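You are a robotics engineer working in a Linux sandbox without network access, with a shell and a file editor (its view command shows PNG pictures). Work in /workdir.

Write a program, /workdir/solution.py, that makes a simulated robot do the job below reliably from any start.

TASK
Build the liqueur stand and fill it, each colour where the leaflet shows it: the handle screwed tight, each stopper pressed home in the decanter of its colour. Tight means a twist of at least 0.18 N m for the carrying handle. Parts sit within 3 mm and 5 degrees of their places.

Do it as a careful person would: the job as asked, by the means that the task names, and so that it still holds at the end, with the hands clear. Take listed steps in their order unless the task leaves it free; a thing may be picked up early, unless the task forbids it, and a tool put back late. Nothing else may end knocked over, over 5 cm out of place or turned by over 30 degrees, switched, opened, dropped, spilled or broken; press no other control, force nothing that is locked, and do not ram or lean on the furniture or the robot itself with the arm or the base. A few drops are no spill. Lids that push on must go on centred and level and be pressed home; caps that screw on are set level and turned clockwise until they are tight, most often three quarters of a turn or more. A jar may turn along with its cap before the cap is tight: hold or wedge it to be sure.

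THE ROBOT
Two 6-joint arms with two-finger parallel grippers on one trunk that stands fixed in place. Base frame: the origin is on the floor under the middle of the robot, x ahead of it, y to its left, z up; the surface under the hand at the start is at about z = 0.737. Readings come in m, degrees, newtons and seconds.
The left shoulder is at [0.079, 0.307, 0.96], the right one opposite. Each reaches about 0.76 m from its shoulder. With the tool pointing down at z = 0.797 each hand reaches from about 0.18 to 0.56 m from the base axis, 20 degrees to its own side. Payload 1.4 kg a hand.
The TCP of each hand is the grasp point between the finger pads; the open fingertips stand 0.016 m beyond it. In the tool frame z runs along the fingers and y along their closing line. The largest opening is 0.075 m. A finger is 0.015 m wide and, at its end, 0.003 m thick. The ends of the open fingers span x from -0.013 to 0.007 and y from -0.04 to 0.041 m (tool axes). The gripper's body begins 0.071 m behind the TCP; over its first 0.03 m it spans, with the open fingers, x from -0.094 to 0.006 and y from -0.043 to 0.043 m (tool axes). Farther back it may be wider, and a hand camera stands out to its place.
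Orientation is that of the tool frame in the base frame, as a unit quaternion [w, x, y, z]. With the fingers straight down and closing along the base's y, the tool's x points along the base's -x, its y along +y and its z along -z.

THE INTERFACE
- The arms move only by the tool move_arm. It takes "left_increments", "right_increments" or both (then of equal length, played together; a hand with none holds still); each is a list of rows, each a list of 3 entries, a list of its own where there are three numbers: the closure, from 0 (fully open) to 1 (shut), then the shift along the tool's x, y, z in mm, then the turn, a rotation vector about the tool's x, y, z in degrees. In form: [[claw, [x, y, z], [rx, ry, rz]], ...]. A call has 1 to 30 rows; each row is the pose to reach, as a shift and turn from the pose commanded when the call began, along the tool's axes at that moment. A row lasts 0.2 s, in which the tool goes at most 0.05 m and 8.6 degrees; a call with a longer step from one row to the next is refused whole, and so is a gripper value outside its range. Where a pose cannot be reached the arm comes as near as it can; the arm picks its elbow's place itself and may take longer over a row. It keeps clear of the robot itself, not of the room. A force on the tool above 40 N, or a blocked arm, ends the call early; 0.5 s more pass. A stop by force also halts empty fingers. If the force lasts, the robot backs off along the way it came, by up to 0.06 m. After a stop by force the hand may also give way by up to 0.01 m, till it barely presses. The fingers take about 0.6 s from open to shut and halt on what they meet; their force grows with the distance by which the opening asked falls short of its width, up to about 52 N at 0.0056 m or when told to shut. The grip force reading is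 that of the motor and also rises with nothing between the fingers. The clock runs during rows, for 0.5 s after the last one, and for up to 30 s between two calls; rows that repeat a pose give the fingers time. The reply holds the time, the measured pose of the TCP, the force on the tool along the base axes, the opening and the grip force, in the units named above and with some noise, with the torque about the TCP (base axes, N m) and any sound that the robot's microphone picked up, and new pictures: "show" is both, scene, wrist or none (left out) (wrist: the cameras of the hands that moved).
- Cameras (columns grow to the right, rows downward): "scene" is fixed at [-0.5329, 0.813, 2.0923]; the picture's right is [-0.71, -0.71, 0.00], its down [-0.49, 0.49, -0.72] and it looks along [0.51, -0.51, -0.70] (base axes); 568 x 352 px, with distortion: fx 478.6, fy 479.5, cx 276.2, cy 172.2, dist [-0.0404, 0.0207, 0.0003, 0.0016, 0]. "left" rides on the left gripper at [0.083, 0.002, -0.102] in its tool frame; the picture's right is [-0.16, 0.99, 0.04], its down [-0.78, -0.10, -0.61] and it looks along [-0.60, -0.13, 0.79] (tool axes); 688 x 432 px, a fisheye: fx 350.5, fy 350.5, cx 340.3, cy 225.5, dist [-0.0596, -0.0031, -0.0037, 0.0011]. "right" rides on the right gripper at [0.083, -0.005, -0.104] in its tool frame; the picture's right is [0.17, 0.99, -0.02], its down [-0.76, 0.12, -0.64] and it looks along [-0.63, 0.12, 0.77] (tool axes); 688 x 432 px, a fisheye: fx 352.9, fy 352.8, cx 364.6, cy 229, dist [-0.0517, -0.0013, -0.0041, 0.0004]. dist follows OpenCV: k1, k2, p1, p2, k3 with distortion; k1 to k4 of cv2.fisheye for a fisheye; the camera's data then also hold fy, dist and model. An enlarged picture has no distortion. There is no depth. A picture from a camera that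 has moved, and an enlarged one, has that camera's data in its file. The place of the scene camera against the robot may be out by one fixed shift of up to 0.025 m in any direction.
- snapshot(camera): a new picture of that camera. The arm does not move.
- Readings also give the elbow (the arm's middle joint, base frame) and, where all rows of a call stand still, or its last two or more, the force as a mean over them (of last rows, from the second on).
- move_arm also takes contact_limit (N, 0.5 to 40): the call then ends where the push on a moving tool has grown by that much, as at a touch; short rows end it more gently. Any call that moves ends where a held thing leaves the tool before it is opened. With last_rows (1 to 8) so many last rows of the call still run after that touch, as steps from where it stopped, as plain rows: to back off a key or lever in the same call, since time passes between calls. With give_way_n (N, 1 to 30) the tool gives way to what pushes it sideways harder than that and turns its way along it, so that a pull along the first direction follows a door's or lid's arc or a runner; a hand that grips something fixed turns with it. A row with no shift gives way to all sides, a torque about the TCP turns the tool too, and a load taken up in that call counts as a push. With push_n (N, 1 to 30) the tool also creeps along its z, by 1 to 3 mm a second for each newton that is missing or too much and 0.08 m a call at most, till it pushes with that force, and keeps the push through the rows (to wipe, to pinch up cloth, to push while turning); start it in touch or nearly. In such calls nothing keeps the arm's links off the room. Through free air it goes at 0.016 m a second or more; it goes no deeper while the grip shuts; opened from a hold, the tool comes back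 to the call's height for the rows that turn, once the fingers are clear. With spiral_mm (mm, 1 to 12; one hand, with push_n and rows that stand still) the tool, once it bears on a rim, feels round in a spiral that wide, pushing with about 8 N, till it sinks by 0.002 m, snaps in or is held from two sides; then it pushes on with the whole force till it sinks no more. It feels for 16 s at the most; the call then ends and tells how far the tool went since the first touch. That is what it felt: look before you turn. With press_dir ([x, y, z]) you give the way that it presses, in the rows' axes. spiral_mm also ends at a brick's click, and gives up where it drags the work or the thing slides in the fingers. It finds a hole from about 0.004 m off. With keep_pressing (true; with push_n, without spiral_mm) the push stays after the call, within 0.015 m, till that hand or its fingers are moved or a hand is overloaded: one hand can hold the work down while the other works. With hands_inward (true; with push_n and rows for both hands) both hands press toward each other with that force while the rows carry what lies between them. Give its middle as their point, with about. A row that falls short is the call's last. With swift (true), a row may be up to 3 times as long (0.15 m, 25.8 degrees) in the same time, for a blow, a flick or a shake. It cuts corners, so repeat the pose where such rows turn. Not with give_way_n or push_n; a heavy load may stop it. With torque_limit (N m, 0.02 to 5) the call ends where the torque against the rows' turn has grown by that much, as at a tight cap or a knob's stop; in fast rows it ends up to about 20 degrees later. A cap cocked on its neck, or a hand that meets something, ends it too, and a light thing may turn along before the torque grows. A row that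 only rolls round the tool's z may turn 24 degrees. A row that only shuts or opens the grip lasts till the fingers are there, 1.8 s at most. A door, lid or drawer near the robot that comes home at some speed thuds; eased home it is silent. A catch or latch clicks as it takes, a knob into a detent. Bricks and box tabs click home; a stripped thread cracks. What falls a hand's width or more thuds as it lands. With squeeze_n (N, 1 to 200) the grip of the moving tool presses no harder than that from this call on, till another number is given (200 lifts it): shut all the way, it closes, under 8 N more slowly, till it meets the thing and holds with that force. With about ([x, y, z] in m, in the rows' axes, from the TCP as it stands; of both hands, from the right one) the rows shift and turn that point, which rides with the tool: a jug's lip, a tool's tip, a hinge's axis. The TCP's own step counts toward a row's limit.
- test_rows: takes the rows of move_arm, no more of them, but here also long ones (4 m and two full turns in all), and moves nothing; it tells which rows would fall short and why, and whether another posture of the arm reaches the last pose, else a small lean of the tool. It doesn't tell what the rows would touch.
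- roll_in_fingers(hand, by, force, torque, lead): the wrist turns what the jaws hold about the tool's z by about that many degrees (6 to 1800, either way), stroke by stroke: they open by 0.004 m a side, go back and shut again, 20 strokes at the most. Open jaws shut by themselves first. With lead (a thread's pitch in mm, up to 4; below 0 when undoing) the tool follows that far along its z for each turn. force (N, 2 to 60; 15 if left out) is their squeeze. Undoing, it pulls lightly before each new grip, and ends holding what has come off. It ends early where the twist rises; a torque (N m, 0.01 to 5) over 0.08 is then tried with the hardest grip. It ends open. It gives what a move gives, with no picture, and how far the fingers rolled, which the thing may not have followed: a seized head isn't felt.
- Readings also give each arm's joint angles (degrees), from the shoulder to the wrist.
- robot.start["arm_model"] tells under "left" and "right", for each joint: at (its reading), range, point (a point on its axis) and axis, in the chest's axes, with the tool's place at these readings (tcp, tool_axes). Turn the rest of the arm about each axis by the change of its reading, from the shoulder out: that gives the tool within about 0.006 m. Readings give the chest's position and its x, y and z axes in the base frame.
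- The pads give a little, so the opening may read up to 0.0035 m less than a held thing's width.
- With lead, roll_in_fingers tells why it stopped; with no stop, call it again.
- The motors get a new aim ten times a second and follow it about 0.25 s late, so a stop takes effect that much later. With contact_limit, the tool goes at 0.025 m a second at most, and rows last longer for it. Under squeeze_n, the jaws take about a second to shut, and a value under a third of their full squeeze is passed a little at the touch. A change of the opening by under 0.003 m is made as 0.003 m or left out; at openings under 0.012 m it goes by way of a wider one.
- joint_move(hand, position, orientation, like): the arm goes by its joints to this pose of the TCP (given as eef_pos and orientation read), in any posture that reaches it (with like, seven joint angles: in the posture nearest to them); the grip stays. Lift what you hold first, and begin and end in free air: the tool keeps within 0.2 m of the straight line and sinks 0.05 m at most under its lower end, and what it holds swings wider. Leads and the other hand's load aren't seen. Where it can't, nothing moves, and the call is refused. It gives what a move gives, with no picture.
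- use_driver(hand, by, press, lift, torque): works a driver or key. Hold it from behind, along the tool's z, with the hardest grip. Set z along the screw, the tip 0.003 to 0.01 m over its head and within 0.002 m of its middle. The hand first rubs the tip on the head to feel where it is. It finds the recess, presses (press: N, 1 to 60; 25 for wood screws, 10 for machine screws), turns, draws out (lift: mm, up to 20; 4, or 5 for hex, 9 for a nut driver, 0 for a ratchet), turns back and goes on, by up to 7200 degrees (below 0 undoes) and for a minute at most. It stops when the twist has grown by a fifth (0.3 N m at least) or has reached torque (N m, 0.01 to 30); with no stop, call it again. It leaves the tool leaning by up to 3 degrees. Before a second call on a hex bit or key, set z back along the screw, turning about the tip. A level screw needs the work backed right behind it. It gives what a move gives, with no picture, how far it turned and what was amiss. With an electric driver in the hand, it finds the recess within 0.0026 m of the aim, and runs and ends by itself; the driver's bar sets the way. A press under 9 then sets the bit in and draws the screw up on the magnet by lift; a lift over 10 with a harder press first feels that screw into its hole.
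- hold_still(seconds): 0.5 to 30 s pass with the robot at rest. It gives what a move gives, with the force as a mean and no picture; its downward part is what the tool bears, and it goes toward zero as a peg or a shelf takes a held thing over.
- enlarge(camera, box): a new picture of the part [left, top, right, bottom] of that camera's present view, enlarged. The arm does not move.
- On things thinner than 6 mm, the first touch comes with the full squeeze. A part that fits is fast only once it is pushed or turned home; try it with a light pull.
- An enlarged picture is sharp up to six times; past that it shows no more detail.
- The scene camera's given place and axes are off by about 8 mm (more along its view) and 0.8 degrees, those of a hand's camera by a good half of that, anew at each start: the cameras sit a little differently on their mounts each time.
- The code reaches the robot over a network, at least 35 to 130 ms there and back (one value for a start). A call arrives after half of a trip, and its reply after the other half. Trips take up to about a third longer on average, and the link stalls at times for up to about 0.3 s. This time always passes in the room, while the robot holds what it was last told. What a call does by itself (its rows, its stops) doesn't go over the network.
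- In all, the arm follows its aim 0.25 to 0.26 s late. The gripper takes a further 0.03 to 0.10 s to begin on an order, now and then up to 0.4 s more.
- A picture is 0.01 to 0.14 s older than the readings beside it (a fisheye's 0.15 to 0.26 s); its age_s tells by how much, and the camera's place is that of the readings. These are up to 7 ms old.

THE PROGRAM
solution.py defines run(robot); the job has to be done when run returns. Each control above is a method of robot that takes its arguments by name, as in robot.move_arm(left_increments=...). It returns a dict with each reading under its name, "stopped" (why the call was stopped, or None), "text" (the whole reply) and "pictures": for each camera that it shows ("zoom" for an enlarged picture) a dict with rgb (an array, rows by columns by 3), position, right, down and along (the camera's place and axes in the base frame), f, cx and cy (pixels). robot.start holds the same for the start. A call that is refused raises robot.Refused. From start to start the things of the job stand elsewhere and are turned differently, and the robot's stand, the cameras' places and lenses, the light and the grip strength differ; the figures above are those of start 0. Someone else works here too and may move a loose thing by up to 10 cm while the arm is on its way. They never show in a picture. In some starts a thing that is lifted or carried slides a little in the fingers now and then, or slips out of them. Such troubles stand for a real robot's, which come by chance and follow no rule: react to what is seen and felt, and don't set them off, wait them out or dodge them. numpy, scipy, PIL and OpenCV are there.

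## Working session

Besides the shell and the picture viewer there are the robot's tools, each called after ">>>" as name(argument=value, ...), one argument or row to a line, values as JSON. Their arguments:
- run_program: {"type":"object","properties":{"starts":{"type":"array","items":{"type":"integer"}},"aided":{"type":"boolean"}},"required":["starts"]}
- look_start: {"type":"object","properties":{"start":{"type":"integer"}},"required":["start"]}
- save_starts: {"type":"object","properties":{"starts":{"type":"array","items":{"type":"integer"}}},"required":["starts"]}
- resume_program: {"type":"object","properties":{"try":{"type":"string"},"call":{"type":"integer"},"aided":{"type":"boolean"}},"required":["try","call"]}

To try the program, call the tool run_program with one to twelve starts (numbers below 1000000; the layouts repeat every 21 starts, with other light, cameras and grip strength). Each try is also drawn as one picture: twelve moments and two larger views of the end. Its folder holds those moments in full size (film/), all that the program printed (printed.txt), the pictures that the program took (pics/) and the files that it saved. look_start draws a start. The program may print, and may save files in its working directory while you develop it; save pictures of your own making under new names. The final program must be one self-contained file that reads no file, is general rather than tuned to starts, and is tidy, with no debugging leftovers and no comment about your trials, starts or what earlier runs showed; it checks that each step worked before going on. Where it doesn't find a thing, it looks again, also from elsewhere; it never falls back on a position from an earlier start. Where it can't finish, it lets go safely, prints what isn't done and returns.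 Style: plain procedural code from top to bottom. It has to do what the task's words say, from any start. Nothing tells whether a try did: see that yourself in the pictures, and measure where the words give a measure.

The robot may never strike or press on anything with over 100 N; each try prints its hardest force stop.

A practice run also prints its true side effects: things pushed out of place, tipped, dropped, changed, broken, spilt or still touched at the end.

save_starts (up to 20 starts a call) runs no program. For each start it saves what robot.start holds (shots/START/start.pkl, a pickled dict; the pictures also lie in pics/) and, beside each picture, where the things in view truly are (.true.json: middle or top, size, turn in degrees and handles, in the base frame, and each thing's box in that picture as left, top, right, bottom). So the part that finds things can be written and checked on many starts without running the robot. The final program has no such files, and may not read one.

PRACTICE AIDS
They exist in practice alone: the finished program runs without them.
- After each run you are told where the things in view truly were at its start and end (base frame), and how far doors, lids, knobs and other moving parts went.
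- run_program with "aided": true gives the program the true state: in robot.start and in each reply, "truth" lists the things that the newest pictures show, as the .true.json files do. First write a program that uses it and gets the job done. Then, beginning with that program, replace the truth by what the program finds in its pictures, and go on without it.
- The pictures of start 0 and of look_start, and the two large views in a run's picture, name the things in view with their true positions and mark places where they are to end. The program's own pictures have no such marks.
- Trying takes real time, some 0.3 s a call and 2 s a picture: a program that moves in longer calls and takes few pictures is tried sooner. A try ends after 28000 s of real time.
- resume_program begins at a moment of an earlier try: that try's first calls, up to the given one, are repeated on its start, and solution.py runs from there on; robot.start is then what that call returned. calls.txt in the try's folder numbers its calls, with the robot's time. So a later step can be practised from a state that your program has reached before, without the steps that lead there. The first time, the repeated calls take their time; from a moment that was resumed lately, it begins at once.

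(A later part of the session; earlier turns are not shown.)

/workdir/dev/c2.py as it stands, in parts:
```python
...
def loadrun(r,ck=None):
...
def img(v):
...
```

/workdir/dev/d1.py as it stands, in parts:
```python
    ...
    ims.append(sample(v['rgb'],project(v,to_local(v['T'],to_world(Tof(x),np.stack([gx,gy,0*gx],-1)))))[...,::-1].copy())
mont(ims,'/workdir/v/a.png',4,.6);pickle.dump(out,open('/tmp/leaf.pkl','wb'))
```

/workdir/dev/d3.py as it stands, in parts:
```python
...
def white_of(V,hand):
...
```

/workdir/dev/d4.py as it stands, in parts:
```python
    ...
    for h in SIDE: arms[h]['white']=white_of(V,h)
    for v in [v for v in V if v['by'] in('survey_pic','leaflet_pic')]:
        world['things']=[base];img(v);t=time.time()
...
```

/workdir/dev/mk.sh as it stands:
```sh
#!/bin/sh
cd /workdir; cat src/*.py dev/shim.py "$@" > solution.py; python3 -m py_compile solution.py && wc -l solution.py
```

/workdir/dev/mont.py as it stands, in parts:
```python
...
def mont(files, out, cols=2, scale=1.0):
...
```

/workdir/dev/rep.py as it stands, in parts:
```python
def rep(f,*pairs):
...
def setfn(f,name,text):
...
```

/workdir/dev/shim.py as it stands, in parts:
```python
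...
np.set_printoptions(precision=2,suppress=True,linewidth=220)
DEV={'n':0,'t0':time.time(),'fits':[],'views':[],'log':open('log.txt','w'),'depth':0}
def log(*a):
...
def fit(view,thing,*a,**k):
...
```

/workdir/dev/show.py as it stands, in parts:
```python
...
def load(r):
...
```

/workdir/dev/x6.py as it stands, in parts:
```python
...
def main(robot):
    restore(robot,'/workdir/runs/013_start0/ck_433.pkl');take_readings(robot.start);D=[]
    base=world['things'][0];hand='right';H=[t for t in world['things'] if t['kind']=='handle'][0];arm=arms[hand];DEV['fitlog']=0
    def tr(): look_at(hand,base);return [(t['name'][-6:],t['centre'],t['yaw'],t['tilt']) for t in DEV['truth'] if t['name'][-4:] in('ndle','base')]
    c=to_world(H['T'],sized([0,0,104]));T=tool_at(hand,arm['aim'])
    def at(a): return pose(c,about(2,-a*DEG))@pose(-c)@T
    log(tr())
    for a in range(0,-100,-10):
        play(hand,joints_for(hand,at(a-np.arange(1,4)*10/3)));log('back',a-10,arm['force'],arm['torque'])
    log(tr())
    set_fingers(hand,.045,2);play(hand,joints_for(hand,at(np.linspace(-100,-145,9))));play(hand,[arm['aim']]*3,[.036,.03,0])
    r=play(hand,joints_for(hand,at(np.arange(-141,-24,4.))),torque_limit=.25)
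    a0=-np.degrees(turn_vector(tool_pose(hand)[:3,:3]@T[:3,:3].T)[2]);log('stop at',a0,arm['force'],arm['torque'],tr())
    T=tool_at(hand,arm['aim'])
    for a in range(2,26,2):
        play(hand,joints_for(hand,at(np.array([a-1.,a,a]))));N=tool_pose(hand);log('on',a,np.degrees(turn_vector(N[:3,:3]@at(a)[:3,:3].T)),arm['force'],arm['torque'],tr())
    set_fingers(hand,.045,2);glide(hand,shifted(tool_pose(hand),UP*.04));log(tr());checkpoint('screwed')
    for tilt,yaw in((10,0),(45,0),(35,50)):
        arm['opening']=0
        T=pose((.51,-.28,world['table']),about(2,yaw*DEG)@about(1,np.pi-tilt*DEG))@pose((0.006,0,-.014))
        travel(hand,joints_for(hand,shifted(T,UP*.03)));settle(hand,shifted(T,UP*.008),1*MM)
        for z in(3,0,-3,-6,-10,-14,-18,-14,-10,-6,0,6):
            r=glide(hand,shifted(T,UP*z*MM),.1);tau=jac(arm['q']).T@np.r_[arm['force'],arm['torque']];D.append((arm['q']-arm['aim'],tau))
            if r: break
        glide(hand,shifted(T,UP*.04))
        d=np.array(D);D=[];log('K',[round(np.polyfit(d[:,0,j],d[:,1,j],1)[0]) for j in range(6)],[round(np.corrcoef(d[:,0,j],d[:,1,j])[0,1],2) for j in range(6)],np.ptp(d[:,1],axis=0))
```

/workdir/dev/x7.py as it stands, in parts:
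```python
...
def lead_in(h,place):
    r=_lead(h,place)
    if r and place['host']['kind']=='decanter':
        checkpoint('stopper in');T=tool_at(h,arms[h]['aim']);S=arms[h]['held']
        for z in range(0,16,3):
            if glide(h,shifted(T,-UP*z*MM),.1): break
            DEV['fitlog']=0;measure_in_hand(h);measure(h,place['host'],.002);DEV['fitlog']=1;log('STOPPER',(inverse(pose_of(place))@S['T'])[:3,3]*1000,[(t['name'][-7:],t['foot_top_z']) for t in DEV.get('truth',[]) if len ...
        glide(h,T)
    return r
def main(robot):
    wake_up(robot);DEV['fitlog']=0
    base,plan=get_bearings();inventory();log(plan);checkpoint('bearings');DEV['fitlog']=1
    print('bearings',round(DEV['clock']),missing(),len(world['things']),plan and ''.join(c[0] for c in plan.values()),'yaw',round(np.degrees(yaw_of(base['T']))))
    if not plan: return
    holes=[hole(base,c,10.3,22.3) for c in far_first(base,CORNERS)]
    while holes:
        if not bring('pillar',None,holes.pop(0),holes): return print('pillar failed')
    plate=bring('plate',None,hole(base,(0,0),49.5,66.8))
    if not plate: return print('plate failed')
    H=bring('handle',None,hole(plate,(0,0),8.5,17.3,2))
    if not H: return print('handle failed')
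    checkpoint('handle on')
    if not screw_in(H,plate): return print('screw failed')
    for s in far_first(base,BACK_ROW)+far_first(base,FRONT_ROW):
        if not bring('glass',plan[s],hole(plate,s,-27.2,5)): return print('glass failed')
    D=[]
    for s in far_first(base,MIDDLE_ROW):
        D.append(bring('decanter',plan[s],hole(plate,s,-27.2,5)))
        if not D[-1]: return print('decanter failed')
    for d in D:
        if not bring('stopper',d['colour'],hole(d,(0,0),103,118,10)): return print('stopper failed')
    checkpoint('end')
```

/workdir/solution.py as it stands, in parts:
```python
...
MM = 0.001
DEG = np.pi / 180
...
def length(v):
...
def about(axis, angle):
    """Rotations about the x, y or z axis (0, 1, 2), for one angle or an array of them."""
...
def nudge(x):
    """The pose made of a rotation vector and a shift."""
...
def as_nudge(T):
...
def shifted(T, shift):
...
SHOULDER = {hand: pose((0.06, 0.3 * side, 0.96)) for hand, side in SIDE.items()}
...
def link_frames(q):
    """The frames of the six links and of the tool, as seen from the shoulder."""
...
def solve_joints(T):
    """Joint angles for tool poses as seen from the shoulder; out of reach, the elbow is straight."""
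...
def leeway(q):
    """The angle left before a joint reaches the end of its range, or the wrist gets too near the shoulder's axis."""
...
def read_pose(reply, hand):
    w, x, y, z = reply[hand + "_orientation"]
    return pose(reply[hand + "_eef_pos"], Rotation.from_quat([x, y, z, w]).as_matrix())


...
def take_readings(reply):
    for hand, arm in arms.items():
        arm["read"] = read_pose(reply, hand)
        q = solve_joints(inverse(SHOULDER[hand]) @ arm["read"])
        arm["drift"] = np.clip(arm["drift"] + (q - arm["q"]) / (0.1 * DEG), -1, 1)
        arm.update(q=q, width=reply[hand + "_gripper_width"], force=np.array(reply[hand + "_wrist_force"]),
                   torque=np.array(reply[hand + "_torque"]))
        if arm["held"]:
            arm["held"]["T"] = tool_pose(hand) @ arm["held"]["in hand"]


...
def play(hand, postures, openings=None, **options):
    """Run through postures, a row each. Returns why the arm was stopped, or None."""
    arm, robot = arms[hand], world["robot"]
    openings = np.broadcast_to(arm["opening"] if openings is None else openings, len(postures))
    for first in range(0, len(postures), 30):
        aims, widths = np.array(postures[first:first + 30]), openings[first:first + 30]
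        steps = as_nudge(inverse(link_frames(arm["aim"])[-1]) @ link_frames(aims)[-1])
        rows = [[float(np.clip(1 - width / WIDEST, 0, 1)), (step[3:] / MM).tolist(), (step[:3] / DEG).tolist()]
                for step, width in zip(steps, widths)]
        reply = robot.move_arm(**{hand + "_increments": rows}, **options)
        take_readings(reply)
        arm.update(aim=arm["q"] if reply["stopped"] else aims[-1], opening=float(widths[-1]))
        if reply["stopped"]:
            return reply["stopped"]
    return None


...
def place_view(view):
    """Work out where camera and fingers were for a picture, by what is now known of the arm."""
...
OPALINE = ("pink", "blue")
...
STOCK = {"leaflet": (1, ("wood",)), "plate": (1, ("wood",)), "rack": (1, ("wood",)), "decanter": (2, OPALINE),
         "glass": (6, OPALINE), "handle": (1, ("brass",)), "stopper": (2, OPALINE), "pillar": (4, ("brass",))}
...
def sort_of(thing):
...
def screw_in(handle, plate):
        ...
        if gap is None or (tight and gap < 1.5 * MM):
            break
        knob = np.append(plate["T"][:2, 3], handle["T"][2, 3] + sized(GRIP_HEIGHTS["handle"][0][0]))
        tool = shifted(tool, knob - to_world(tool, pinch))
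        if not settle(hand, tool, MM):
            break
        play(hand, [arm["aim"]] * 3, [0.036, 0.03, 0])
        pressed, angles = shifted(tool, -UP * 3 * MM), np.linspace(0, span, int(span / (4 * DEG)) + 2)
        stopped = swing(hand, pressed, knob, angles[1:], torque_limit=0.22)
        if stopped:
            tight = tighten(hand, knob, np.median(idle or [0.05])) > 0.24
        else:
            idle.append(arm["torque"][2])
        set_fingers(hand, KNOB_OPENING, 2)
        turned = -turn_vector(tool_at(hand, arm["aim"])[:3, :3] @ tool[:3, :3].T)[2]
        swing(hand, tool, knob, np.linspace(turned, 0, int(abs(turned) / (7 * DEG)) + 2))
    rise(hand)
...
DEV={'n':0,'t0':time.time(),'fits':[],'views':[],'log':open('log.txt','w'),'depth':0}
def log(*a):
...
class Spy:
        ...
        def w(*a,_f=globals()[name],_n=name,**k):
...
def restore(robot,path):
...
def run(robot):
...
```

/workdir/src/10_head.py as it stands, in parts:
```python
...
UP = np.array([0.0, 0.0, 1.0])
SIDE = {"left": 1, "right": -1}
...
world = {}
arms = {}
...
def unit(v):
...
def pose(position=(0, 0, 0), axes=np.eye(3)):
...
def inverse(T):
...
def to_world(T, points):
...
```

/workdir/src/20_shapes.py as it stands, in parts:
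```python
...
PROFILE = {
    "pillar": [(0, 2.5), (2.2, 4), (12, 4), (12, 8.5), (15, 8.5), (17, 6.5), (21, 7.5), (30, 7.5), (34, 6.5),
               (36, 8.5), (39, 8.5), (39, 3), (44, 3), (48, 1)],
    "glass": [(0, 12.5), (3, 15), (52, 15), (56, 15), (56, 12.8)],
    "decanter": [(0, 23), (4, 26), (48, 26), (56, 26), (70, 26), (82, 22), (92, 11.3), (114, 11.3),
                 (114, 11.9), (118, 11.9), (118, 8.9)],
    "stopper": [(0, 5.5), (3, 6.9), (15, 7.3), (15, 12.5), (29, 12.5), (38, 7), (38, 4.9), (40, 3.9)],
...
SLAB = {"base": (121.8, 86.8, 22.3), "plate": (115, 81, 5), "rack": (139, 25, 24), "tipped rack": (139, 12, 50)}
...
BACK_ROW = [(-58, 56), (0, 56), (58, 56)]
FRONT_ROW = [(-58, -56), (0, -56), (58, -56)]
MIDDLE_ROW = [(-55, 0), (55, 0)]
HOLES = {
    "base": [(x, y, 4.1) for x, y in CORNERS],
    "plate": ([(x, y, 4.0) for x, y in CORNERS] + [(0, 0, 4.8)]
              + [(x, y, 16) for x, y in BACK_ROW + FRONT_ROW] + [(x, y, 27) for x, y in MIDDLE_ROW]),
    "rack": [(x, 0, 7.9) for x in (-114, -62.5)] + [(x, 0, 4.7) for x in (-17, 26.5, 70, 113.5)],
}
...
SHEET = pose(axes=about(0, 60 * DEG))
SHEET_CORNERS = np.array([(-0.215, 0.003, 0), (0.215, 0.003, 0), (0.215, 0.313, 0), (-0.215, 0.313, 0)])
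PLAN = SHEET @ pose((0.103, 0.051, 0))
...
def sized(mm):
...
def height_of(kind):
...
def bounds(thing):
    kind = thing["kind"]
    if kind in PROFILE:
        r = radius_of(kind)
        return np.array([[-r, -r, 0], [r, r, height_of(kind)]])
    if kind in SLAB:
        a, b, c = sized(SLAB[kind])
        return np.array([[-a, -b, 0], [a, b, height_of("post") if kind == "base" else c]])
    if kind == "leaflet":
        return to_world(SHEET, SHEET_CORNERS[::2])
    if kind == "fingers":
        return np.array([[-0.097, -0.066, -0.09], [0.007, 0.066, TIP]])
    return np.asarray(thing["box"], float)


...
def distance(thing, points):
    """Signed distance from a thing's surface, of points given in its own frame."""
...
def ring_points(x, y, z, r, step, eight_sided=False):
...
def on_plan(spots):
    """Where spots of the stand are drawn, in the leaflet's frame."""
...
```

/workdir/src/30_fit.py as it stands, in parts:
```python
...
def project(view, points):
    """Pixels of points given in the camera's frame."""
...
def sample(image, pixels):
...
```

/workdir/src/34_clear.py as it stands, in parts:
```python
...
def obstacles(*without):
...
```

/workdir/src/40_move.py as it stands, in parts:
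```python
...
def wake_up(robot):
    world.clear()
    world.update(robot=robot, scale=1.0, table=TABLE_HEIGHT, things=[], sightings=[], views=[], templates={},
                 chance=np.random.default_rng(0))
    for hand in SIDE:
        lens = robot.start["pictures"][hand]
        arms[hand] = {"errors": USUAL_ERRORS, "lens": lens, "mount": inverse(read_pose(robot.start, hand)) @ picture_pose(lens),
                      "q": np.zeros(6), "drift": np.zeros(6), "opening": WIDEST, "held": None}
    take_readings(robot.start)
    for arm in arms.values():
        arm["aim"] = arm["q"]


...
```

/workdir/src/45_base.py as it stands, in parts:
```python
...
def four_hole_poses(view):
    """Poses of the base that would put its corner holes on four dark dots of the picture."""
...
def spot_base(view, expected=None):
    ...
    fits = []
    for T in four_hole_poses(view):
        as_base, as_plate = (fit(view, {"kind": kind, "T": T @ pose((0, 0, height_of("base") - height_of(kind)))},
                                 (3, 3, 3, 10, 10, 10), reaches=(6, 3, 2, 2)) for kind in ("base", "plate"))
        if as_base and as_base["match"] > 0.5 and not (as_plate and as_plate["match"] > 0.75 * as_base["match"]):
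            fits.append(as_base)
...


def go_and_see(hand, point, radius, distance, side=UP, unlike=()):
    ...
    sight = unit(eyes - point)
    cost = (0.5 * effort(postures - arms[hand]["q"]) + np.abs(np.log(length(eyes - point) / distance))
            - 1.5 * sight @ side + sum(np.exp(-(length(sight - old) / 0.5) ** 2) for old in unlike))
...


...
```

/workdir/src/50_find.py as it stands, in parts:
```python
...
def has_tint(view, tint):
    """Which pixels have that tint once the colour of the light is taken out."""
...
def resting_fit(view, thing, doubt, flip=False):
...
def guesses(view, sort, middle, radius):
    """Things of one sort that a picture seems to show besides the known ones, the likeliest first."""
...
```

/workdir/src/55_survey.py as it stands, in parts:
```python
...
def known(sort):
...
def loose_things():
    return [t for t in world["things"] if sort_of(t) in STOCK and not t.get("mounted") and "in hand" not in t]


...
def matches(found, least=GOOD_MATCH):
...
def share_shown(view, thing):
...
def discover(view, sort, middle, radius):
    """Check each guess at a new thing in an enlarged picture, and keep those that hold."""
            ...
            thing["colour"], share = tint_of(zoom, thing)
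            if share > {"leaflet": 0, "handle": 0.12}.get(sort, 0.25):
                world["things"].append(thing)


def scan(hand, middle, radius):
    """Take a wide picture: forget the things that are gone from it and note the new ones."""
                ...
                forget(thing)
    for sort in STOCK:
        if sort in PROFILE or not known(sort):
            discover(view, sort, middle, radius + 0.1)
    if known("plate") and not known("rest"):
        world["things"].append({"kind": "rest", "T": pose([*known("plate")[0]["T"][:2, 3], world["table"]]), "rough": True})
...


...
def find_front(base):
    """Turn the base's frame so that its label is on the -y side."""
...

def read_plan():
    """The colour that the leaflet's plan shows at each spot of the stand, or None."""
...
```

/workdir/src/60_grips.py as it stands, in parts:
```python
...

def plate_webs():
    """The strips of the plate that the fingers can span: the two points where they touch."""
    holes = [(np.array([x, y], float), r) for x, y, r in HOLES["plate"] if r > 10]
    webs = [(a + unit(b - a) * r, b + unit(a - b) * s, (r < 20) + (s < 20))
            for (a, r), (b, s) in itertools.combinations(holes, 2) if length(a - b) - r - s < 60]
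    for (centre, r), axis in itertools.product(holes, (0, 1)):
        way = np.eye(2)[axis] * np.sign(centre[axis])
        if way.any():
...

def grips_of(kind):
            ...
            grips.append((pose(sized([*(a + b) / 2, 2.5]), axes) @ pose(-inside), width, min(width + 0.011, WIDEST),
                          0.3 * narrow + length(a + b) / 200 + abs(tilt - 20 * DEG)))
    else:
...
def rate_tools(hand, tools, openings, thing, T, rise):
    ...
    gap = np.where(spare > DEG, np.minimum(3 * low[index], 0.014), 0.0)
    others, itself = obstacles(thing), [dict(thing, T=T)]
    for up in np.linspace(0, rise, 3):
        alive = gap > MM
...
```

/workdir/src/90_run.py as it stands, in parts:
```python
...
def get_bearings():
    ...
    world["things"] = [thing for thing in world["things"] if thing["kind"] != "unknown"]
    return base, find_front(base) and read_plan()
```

View /workdir/v/a.png

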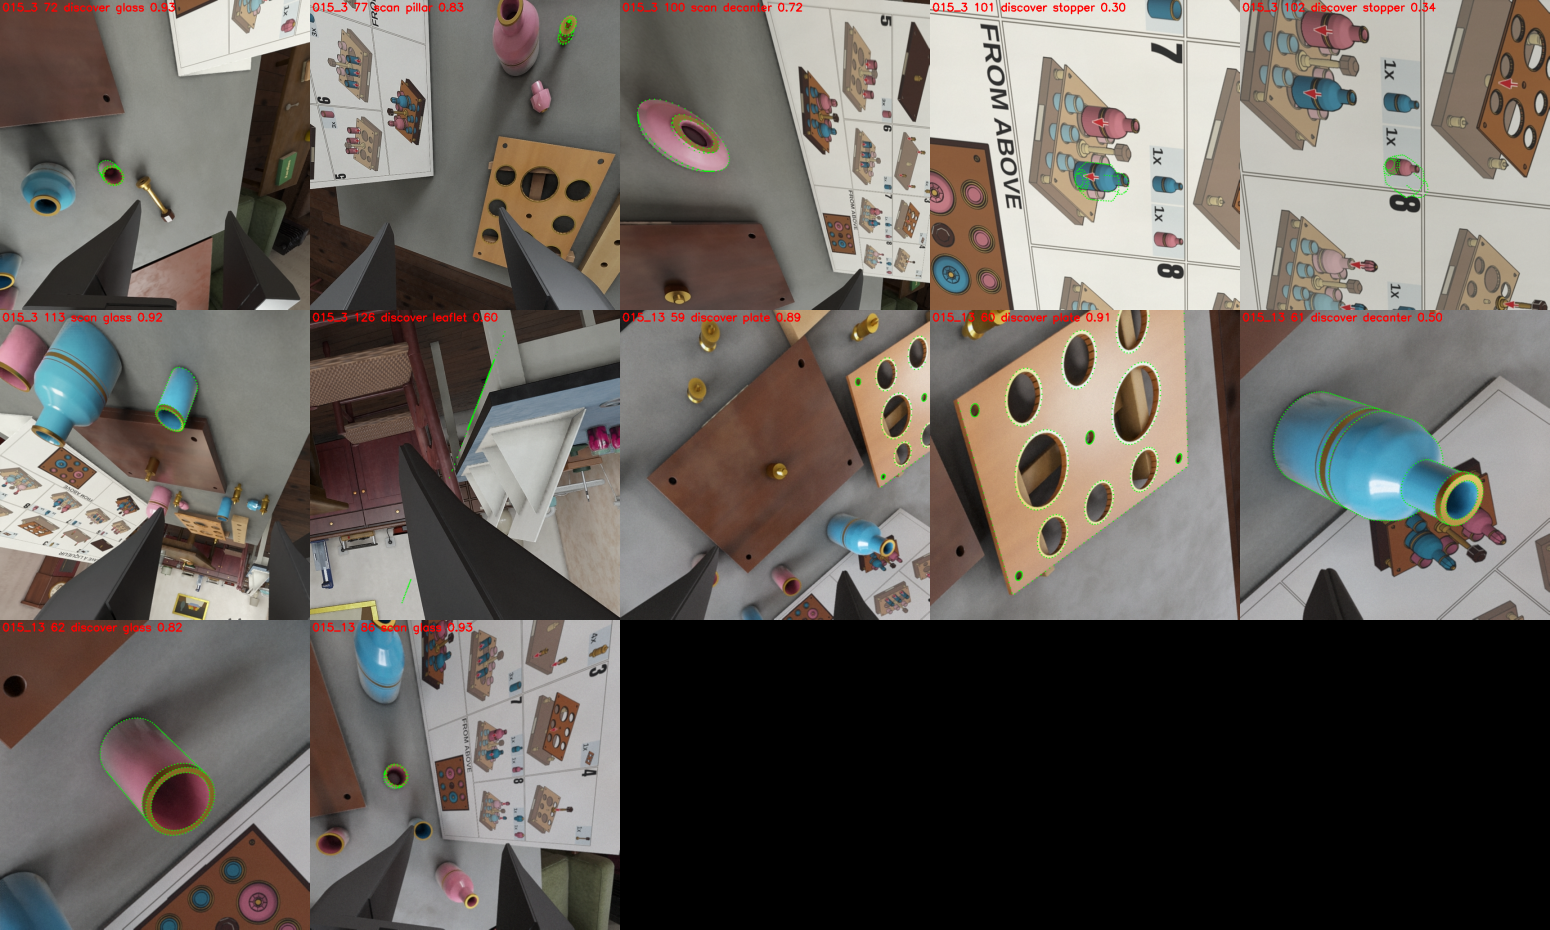

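```bash
cd /workdir/dev && cat > d6.py <<'E'
from c2 import *
V={v['n']:v for v in loadrun('015_3')};v=img(V[100]);world['things']=world['things'][:1]
has_tint(v,'wood');h,s,val=v['cache']['hues'];print(np.percentile(h[480:560,470:520][s[480:560,470:520]>.4],[20,40,50,60]))
for sc,g in guesses(v,'leaflet',np.array([.83,.02,.75]),.35):
    f=resting_fit(v,g,.003);print(sc,g['T'][:3,3],f and f['match'],share_shown(v,g))
ims=[]
for r in('015_3','015_13','015_7','015_8','015_16'):
    V={v['n']:v for v in loadrun(r)};F=[f for f in load(r)[1] if f['kind']=='decanter' and V[f['n']]['f']>900 and f['match']>.49]
    for f in F:
        v=img(V[f['n']]);eye=inverse(f['X'])[:3,3];b=np.arctan2(eye[1],eye[0]);el=unit(eye-UP*.06)[2]
        if el>.85: continue
        a,z=np.meshgrid(np.linspace(-1,1,100)+b,np.arange(120,-2,-.25));P=np.array(PROFILE['decanter'][:-1]);R=np.interp(z,*P.T)
        im=sample(v['rgb'],project(v,to_world(f['X'],sized(np.stack([R*np.cos(a),R*np.sin(a),z],-1)))))[...,::-1].copy()
        for k in range(0,120,10): cv2.putText(im,'_%d'%k,(0,(120-k)*4-1),0,.35,(0,0,0))
        d=v['rgb'][...,::-1].copy()
        for u in f['pix']: cv2.circle(d,(int(round(u[0]*8)),int(round(u[1]*8))),6,(0,255,0),-1,cv2.LINE_AA,3)
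        a0=np.clip(f['pix'].mean(0)-244,0,200).astype(int);ims.append(np.hstack([im,d[a0[1]:a0[1]+488,a0[0]:a0[0]+488]]));print(r,f['n'],f['match'],el)
mont(ims[:6],'/workdir/v/a.png',3,1)
E
python3 d6.py
```

```text
[21.704 22.448 22.63  22.771]
0.4164706 [0.712 0.087 0.749] 0.4468051791191101 0.7131147540983607
0.2750245 [1.042 0.172 0.749] 0.32715150713920593 0.7008196721311475
015_3 66 0.661952018737793 0.8285892163162318
015_13 61 0.4975878894329071 0.7367537994442938
015_13 123 0.701097309589386 0.47424978156540876
015_7 78 0.5333742499351501 0.7193954218783621
015_8 58 0.6914695501327515 0.6891594810325159
015_8 71 0.638626217842102 0.5337700576295011
```

View /workdir/v/a.png

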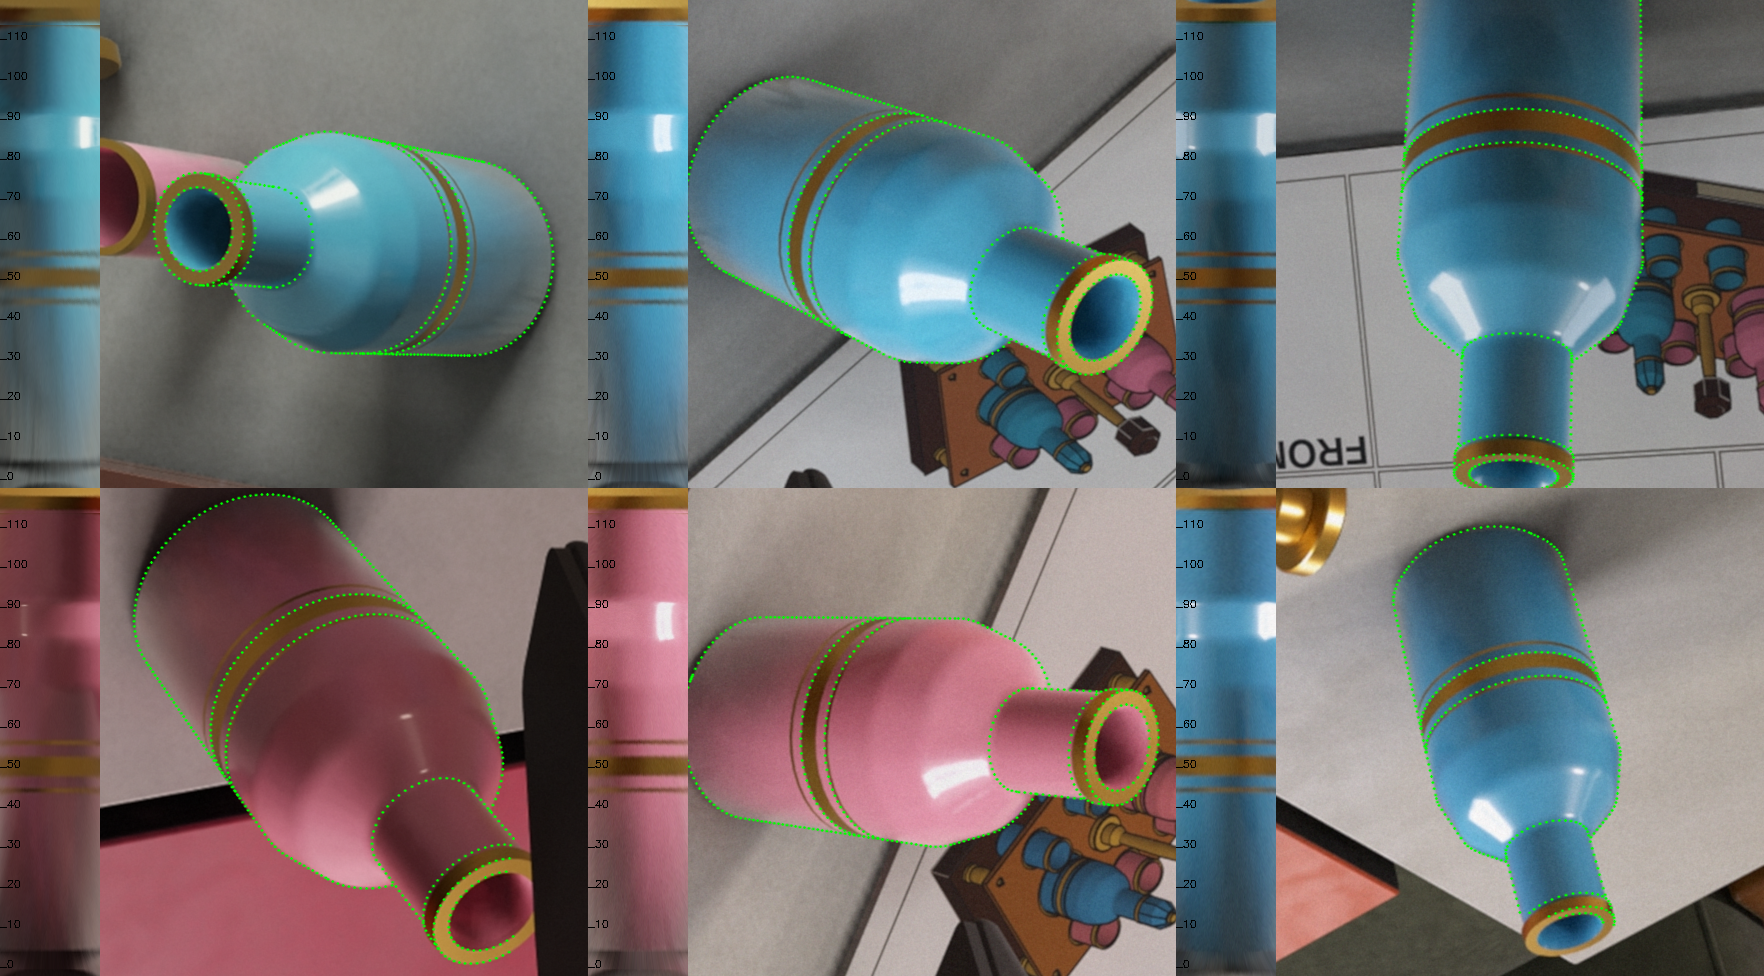

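```bash
cd /workdir/dev && cat > d7.py <<'E'
from d3 import *
import lib
from scipy.optimize import minimize
L=pickle.load(open('/tmp/leaf.pkl','rb'));C0=lib.SHEET_CORNERS.copy();P0=lib.PLAN.copy();S0=lib.PLAN_SCALE
for r in list(L)+['015_3','015_13']:
    V=loadrun(r);world['things']=[];world['templates']={}
    if r<'01':
        for h in SIDE: world['things']=[t for t in pickle.load(open(glob.glob('/workdir/runs/'+r.replace('_','_start')+'/ck_*')[0],'rb'))[0]['things'][:1]];arms[h]['white']=white_of(V,h)
    for v in V:
        if v['by']=='leaflet_pic' or (r,v['n']) in(('015_3',100),('015_13',86)):
            img(v);G=guesses(v,'leaflet',np.array([.75,.05,world['table']]),.45)
            if not G: print(r,v['n'],'none');continue
            g=G[0][1];out=[]
            for s in(.94,.96,.98,1,1.02,1.04,1.06):
                lib.SHEET_CORNERS[:]=C0*s;lib.PLAN[:3,3]=P0[:3,3]*s;lib.PLAN_SCALE=S0*s
                f=fit(v,dict(g,T=g['T']@pose(P0[:3,3]*(1-s)*[1,1,0])),(.5,.5,10,10,10,2),0,(16,9,5,3,2,2));out.append(f['match'] if f else 0)
            lib.SHEET_CORNERS[:]=C0;lib.PLAN[:]=P0;lib.PLAN_SCALE=S0
            f=fit(v,g,(3,3,10,10,10,10),0,(16,9,5,3,2,2))
            print(r,v['n'],round(world['scale'],2),round(G[0][0],2),np.round(out,2),f and round(f['match'],2),f and round((f['T'][2,3]-world['table'])*1000,1),f and np.degrees(f['T'][2,:2]).round(1))
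E
python3 d7.py
```

```text
008_14 41 1.06 0.58 [0.45 0.79 0.8  0.86 0.91 0.88 0.89] 0.88 9.5 [ 0.  -0.1]
008_14 74 1.06 0.62 [0.54 0.91 0.91 0.91 0.91 0.9  0.9 ] 0.91 10.8 [ 0.3 -0.4]
008_4 39 0.97 0.74 [0.88 0.95 0.96 0.97 0.97 0.88 0.54] 0.97 -2.9 [ 0.5 -0.2]
008_4 72 0.97 0.72 [0.96 0.96 0.97 0.98 0.98 0.98 0.77] 0.98 1.5 [-0.1 -0.4]
008_1 34 1.03 0.54 [0.41 0.52 0.66 0.78 0.91 0.87 0.84] 0.79 12.5 [ 1.5 -0.7]
008_1 70 1.03 0.54 [0.48 0.76 0.93 0.94 0.94 0.94 0.93] 0.94 13.7 [-0.2 -0.1]
008_7 38 1.02 0.68 [0.88 0.94 0.94 0.94 0.95 0.75 0.65] 0.94 -3.8 [-0.2  0.3]
008_7 72 1.02 0.58 [0.66 0.6  0.95 0.96 0.96 0.56 0.58] 0.95 -5.4 [0.3 0.1]
008_11 42 1.0 0.52 [0.55 0.73 0.85 0.84 0.9  0.89 0.78] 0.91 11.3 [0.3 0.1]
008_11 74 1.0 0.55 [0.48 0.87 0.92 0.89 0.89 0.92 0.9 ] 0.86 9.8 [-0.2 -0.8]
008_16 38 1.03 0.52 [0.55 0.44 0.77 0.8  0.81 0.83 0.87] 0.87 21.0 [-0.1 -1. ]
008_16 75 1.03 0.52 [0.99 0.   0.   0.   0.   0.   0.  ] None None None
008_17 38 0.94 0.54 [0.97 0.97 0.97 0.97 0.97 0.71 0.56] 0.97 -13.1 [ 0.1 -0.2]
008_17 72 0.94 0.53 [0.94 0.95 0.95 0.94 0.94 0.71 0.36] 0.95 -11.9 [-0.  -0.6]
008_19 42 1.04 0.49 [0.55 0.49 0.81 0.86 0.89 0.93 0.93] 0.87 23.4 [-0.1 -0.7]
008_19 78 1.04 0.54 [0.59 0.52 0.68 0.63 0.72 0.98 0.98] 0.6 7.2 [0.5 0.5]
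015_3 100 0.99 0.41 [0.9  0.89 0.85 0.76 0.61 0.47 0.28] 0.89 -22.4 [0.3 0.2]
015_13 86 1.08 0.36 [0.91 0.92 0.9  0.86 0.83 0.36 0.27] 0.91 -22.5 [0.5 0.2]
```

```bash
cd /workdir/dev && cat > /tmp/p.py <<'E'
import sys;sys.path.insert(0,'/workdir/dev')
from rep import *
rep('20_shapes.py','''(48, 26), (56, 26), (70, 26), (82, 22), (92, 11.3), (114, 11.3),
                 (114''','''(48, 26), (52.3, 26), (70, 26), (82, 22), (91.3, 12.1), (93, 11.3),
                 (114, 11.3), (114''','return to_world(SHEET, SHEET_CORNERS[::2])','return 1.08 * to_world(SHEET, SHEET_CORNERS[::2])')
rep('45_base.py','+ np.abs(np.log(length(eyes - point) / distance))','+ 2 * np.abs(np.log(length(eyes - point) / distance))',
'''    for T in four_hole_poses(view):
''','''    for T in four_hole_poses(view):
        if expected is not None and T[:3, 0] @ expected["T"][:3, 0] < 0:
            T = T @ pose(axes=about(2, np.pi))
''')
setfn('55_survey.py','read_plan','')
rep('55_survey.py','''def scan(''','''def read_plan(hand, leaflet):
    """The colour that the leaflet's plan shows at each spot of the stand, or None."""
    spots = BACK_ROW + FRONT_ROW + MIDDLE_ROW
    view = look(hand, to_world(leaflet["T"], on_plan((0, 0))), 0.07)
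    found = view and fit(view, leaflet, (0.3, 0.3, 3, 5, 5, 5), reaches=(20, 12, 7, 4, 2))
    if not matches(found, 0.3):
        return None
    rings = [ring_points(*spot, 0, 19 if spot in MIDDLE_ROW else 8, 3)[:, :2] for spot in spots]
    shares = np.array([[sample(has_tint(view, tint), project(view, to_world(found["X"], on_plan(ring)))).mean()
                        for tint in OPALINE] for ring in rings])
    blue = shares.argmax(1)
    if np.ptp(shares, axis=1).min() < 0.4 or blue[:6].sum() != 3 or blue[6:].sum() != 1:
        return None
    return {spot: OPALINE[i] for spot, i in zip(spots, blue)}


def discover_leaflet(view, middle, radius):
    """The leaflet counts as found once its plan is read. Its size is its own: the table gives its distance."""
    for _, leaflet in guesses(view, "leaflet", middle, radius):
        found = fit(view, leaflet, (0.3, 0.3, 10, 20, 20, 15), reaches=(24, 16, 10, 6, 3, 2, 2))
        plan = matches(found) and not known("leaflet") and read_plan(view["hand"], dict(leaflet, T=found["T"]))
        if plan:
            sight = found["T"][:3, 3] - view["T"][:3, 3]
            T = shifted(found["T"], sight * (world["table"] - found["T"][2, 3]) / sight[2])
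            world["things"].append(dict(leaflet, T=T, plan=plan))


def scan(''','''            discover(view, sort, middle, radius + 0.1)
''','''            discover(view, sort, middle, radius + 0.1)
''','''    for sort in STOCK:
        if sort in PROFILE or not known(sort):
''','''    if not known("leaflet"):
        discover_leaflet(view, middle, radius + 0.15)
    for sort in STOCK:
        if sort in PROFILE or (sort in SLAB and not known(sort)):
''','''{"leaflet": 0, "handle": 0.12}.get(sort, 0.25)''','''(0.12 if sort == "handle" else 0.25)''',
'''    return [t for t in world["things"] if sort_of(t) in STOCK and not t.get("mounted") and "in hand" not in t]''',
'''    return [t for t in world["things"] if "colour" in t and not t.get("mounted") and "in hand" not in t]''')
rep('90_run.py','find_front(base) and read_plan()','find_front(base) and known("leaflet")[0]["plan"]')
E
python3 /tmp/p.py
cat > sim.py <<'E'
# logic-only dry run from a 'bearings' checkpoint: perception is faked, motion is ideal
import sys,glob,os,re,pickle
args=sys.argv[1:]
src=open('/workdir/solution.py').read();os.makedirs('/tmp/sim%d'%os.getpid(),exist_ok=True);os.chdir('/tmp/sim%d'%os.getpid())
exec(compile(src,'/workdir/solution.py','exec'))
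class Fake:
    class Refused(Exception): pass
    def __init__(s): s.start={};s.clock=0;s.turn=0
    def init(s): s.T={h:SHOULDER[h]@link_frames(arms[h]['aim'])[-1] for h in SIDE};s.w={h:.075 for h in SIDE}
    def reply(s,stop=None):
        r={'stopped':stop,'clock':s.clock,'text':''}
        for h in SIDE:
            q=Rotation.from_matrix(s.T[h][:3,:3]).as_quat()
            r.update({h+'_eef_pos':s.T[h][:3,3],h+'_orientation':np.roll(q,1),h+'_gripper_width':s.w[h] or DEV.get('w',0),h+'_wrist_force':[0,0,0],h+'_torque':[0,0,.45*(s.turn>1300)]})
        return r
    def move_arm(s,left_increments=None,right_increments=None,**k):
        stop=None
        for h,rows in(('left',left_increments),('right',right_increments)):
            if rows:
                A=nudge(np.array([[0]*6]+[list(np.array(r[2])*DEG)+list(np.array(r[1])*MM) for r in rows]));d=as_nudge(inverse(A[:-1])@A[1:])
                assert length(d[:,:3]).max()<8.6*DEG and length(d[:,3:]).max()<.05 and len(rows)<31,d
                lw=leeway(solve_joints(inverse(SHOULDER[h])@s.T[h]@A[1:])).min()
                if lw<-.3*DEG: print('  LIMIT',round(lw/DEG,1),[f.name for f in traceback.extract_stack() if f.name not in('w','f','<module>','run','main','play','move_arm')])
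                s.T[h]=s.T[h]@A[-1];s.w[h]=.075*(1-rows[-1][0]);s.clock+=.6+.2*len(rows)
                if 'torque_limit' in k:
                    s.turn+=length(d[:,:3]).sum()/DEG;stop='torque' if s.turn>1300 else None
                    known('handle')[0]['T'][2,3]=known('plate')[0]['T'][2,3]+height_of('plate')+.004*(s.turn<1300)
        return s.reply(stop)
def look(hand,*a,**k): return place_view({'hand':hand,'q':arms[hand]['q'],'drift':arms[hand]['drift'],'width':.02,'f':500})
def fit(view,thing,*a,**k): return {'T':thing['T'],'X':inverse(view['T'])@thing['T'],'match':.9,'count':100}
def scan(*a,**k): pass
def checkpoint(n): pass
_pm=plan_move
def plan_move(*a):
    m=_pm(*a);DEV['w']=m.get('width',0)-.002;print(a[0][0]['kind'][:3]+('' if m['to'] is a[1] else '>'+m['to']['host']['kind'][0]),round(m['cost'],1),end=' | ',flush=True);return m
def wake_up(r): pass
for r in args:
    d='/workdir/runs/'+r.replace('_','_start');n=re.search(r'CHECKPOINT bearings (\d+)',open(d+'/log.txt').read())[1]
    F=Fake()
    def get_bearings():
        restore(Spy(F),f'{d}/ck_{n}.pkl');F.init();world['views']=[]
        return known('base')[0],known('leaflet')[0].get('plan') or dict(zip(BACK_ROW+FRONT_ROW+MIDDLE_ROW,['pink']*3+['blue']*4+['pink']))
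    t=time.time();print(r,end=' ');run(F);print('clock',round(F.clock),'cpu',round(time.time()-t),os.getcwd())
E
./mk.sh dev/x7.py; export OMP_NUM_THREADS=1; (python3 sim.py 015_7 015_16 > /tmp/a.txt &  python3 sim.py 015_8 > /tmp/b.txt; wait); cat /tmp/a.txt /tmp/b.txt
```

```text
2000 solution.py
015_7 CRASH KeyError: 'clock'
clock 0 cpu 0 /tmp/sim4055
015_16 CRASH KeyError: 'clock'
clock 0 cpu 0 /tmp/sim4055
015_8 CRASH KeyError: 'clock'
clock 0 cpu 0 /tmp/sim4056
```

```bash
cd /workdir/dev && sed -i "s/DEV={'n':0,/DEV={'clock':0,'n':0,/" shim.py; ./mk.sh dev/x7.py; export OMP_NUM_THREADS=1; (python3 sim.py 015_7 015_16 > /tmp/a.txt &  python3 sim.py 015_8 > /tmp/b.txt; wait); cat /tmp/a.txt /tmp/b.txt
```

```text
2000 solution.py
015_7 bearings 0 [] 20 pppbbbbp yaw 148
pil 1.4 | pil 1.1 | pil 1.0 | pil 1.1 | pla inf | plate failed
clock 98 cpu 2 /tmp/sim4078
015_16 bearings 98 [] 20 pppbbbbp yaw 92
pil 1.1 | pil 1.3 | pil 0.9 | pil 0.9 | pla inf | plate failed
clock 96 cpu 2 /tmp/sim4078
015_8 bearings 0 [] 20 pppbbbbp yaw 3
pil 1.1 | pil 1.2 | pil 1.1 | pil 0.8 | pla inf | plate failed
clock 99 cpu 2 /tmp/sim4079
```

```bash
cd /workdir/dev && cat > /tmp/p.py <<'E'
import sys;sys.path.insert(0,'/workdir/dev')
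from rep import *
setfn('60_grips.py','plate_webs','''
def plate_webs():
    """The strips between the plate's four inner holes that the fingers can span: where they touch."""
    holes = [(np.array([x, y], float), r) for x, y, r in HOLES["plate"] if r > 10 and x * y == 0]
    return [(a + unit(b - a) * r, b + unit(a - b) * s, min(r, s) < 20)
            for (a, r), (b, s) in itertools.permutations(holes, 2) if length(a - b) - r - s < 60]
''')
rep('60_grips.py','0.3 * narrow + length(a + b) / 200 + abs','0.6 * narrow + abs',
'''    others, itself = obstacles(thing), [dict(thing, T=T)]
''','''    # The plate's rest is open in the middle, where the plate is gripped.
    others, itself = obstacles(thing, *known("rest") * (thing["kind"] == "plate")), [dict(thing, T=T)]
''')
E
python3 /tmp/p.py; ./mk.sh dev/x7.py; export OMP_NUM_THREADS=1; (python3 sim.py 015_7 015_16 > /tmp/a.txt &  python3 sim.py 015_8 > /tmp/b.txt; wait); cat /tmp/a.txt /tmp/b.txt
```

```text
1996 solution.py
015_7 bearings 0 [] 20 pppbbbbp yaw 148
pil 1.4 | pil 1.1 | pil 1.0 | pil 1.1 | pla inf | plate failed
clock 98 cpu 2 /tmp/sim4102
015_16 bearings 98 [] 20 pppbbbbp yaw 92
pil 1.1 | pil 1.3 | pil 0.9 | pil 0.9 | pla 1.2 | han 1.4 | gla 2.0 | gla>t 5.2 | gla 2.8 | gla 1.8 | gla 0.9 | gla 0.9 | gla 1.2 | dec 0.6 | dec 0.5 | sto inf | stopper failed
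clock 559 cpu 7 /tmp/sim4102
015_8 bearings 0 [] 20 pppbbbbp yaw 3
pil 1.1 | pil 1.2 | pil 1.1 | pil 0.8 | pla 0.9 | han 1.6 | gla 0.8 | gla 0.9 | gla 1.1 | gla 0.8 | gla 1.0 | gla 1.0 | dec 0.8 | dec 2.8 | sto 1.8 | sto 1.5 | clock 629 cpu 6 /tmp/sim4103
```

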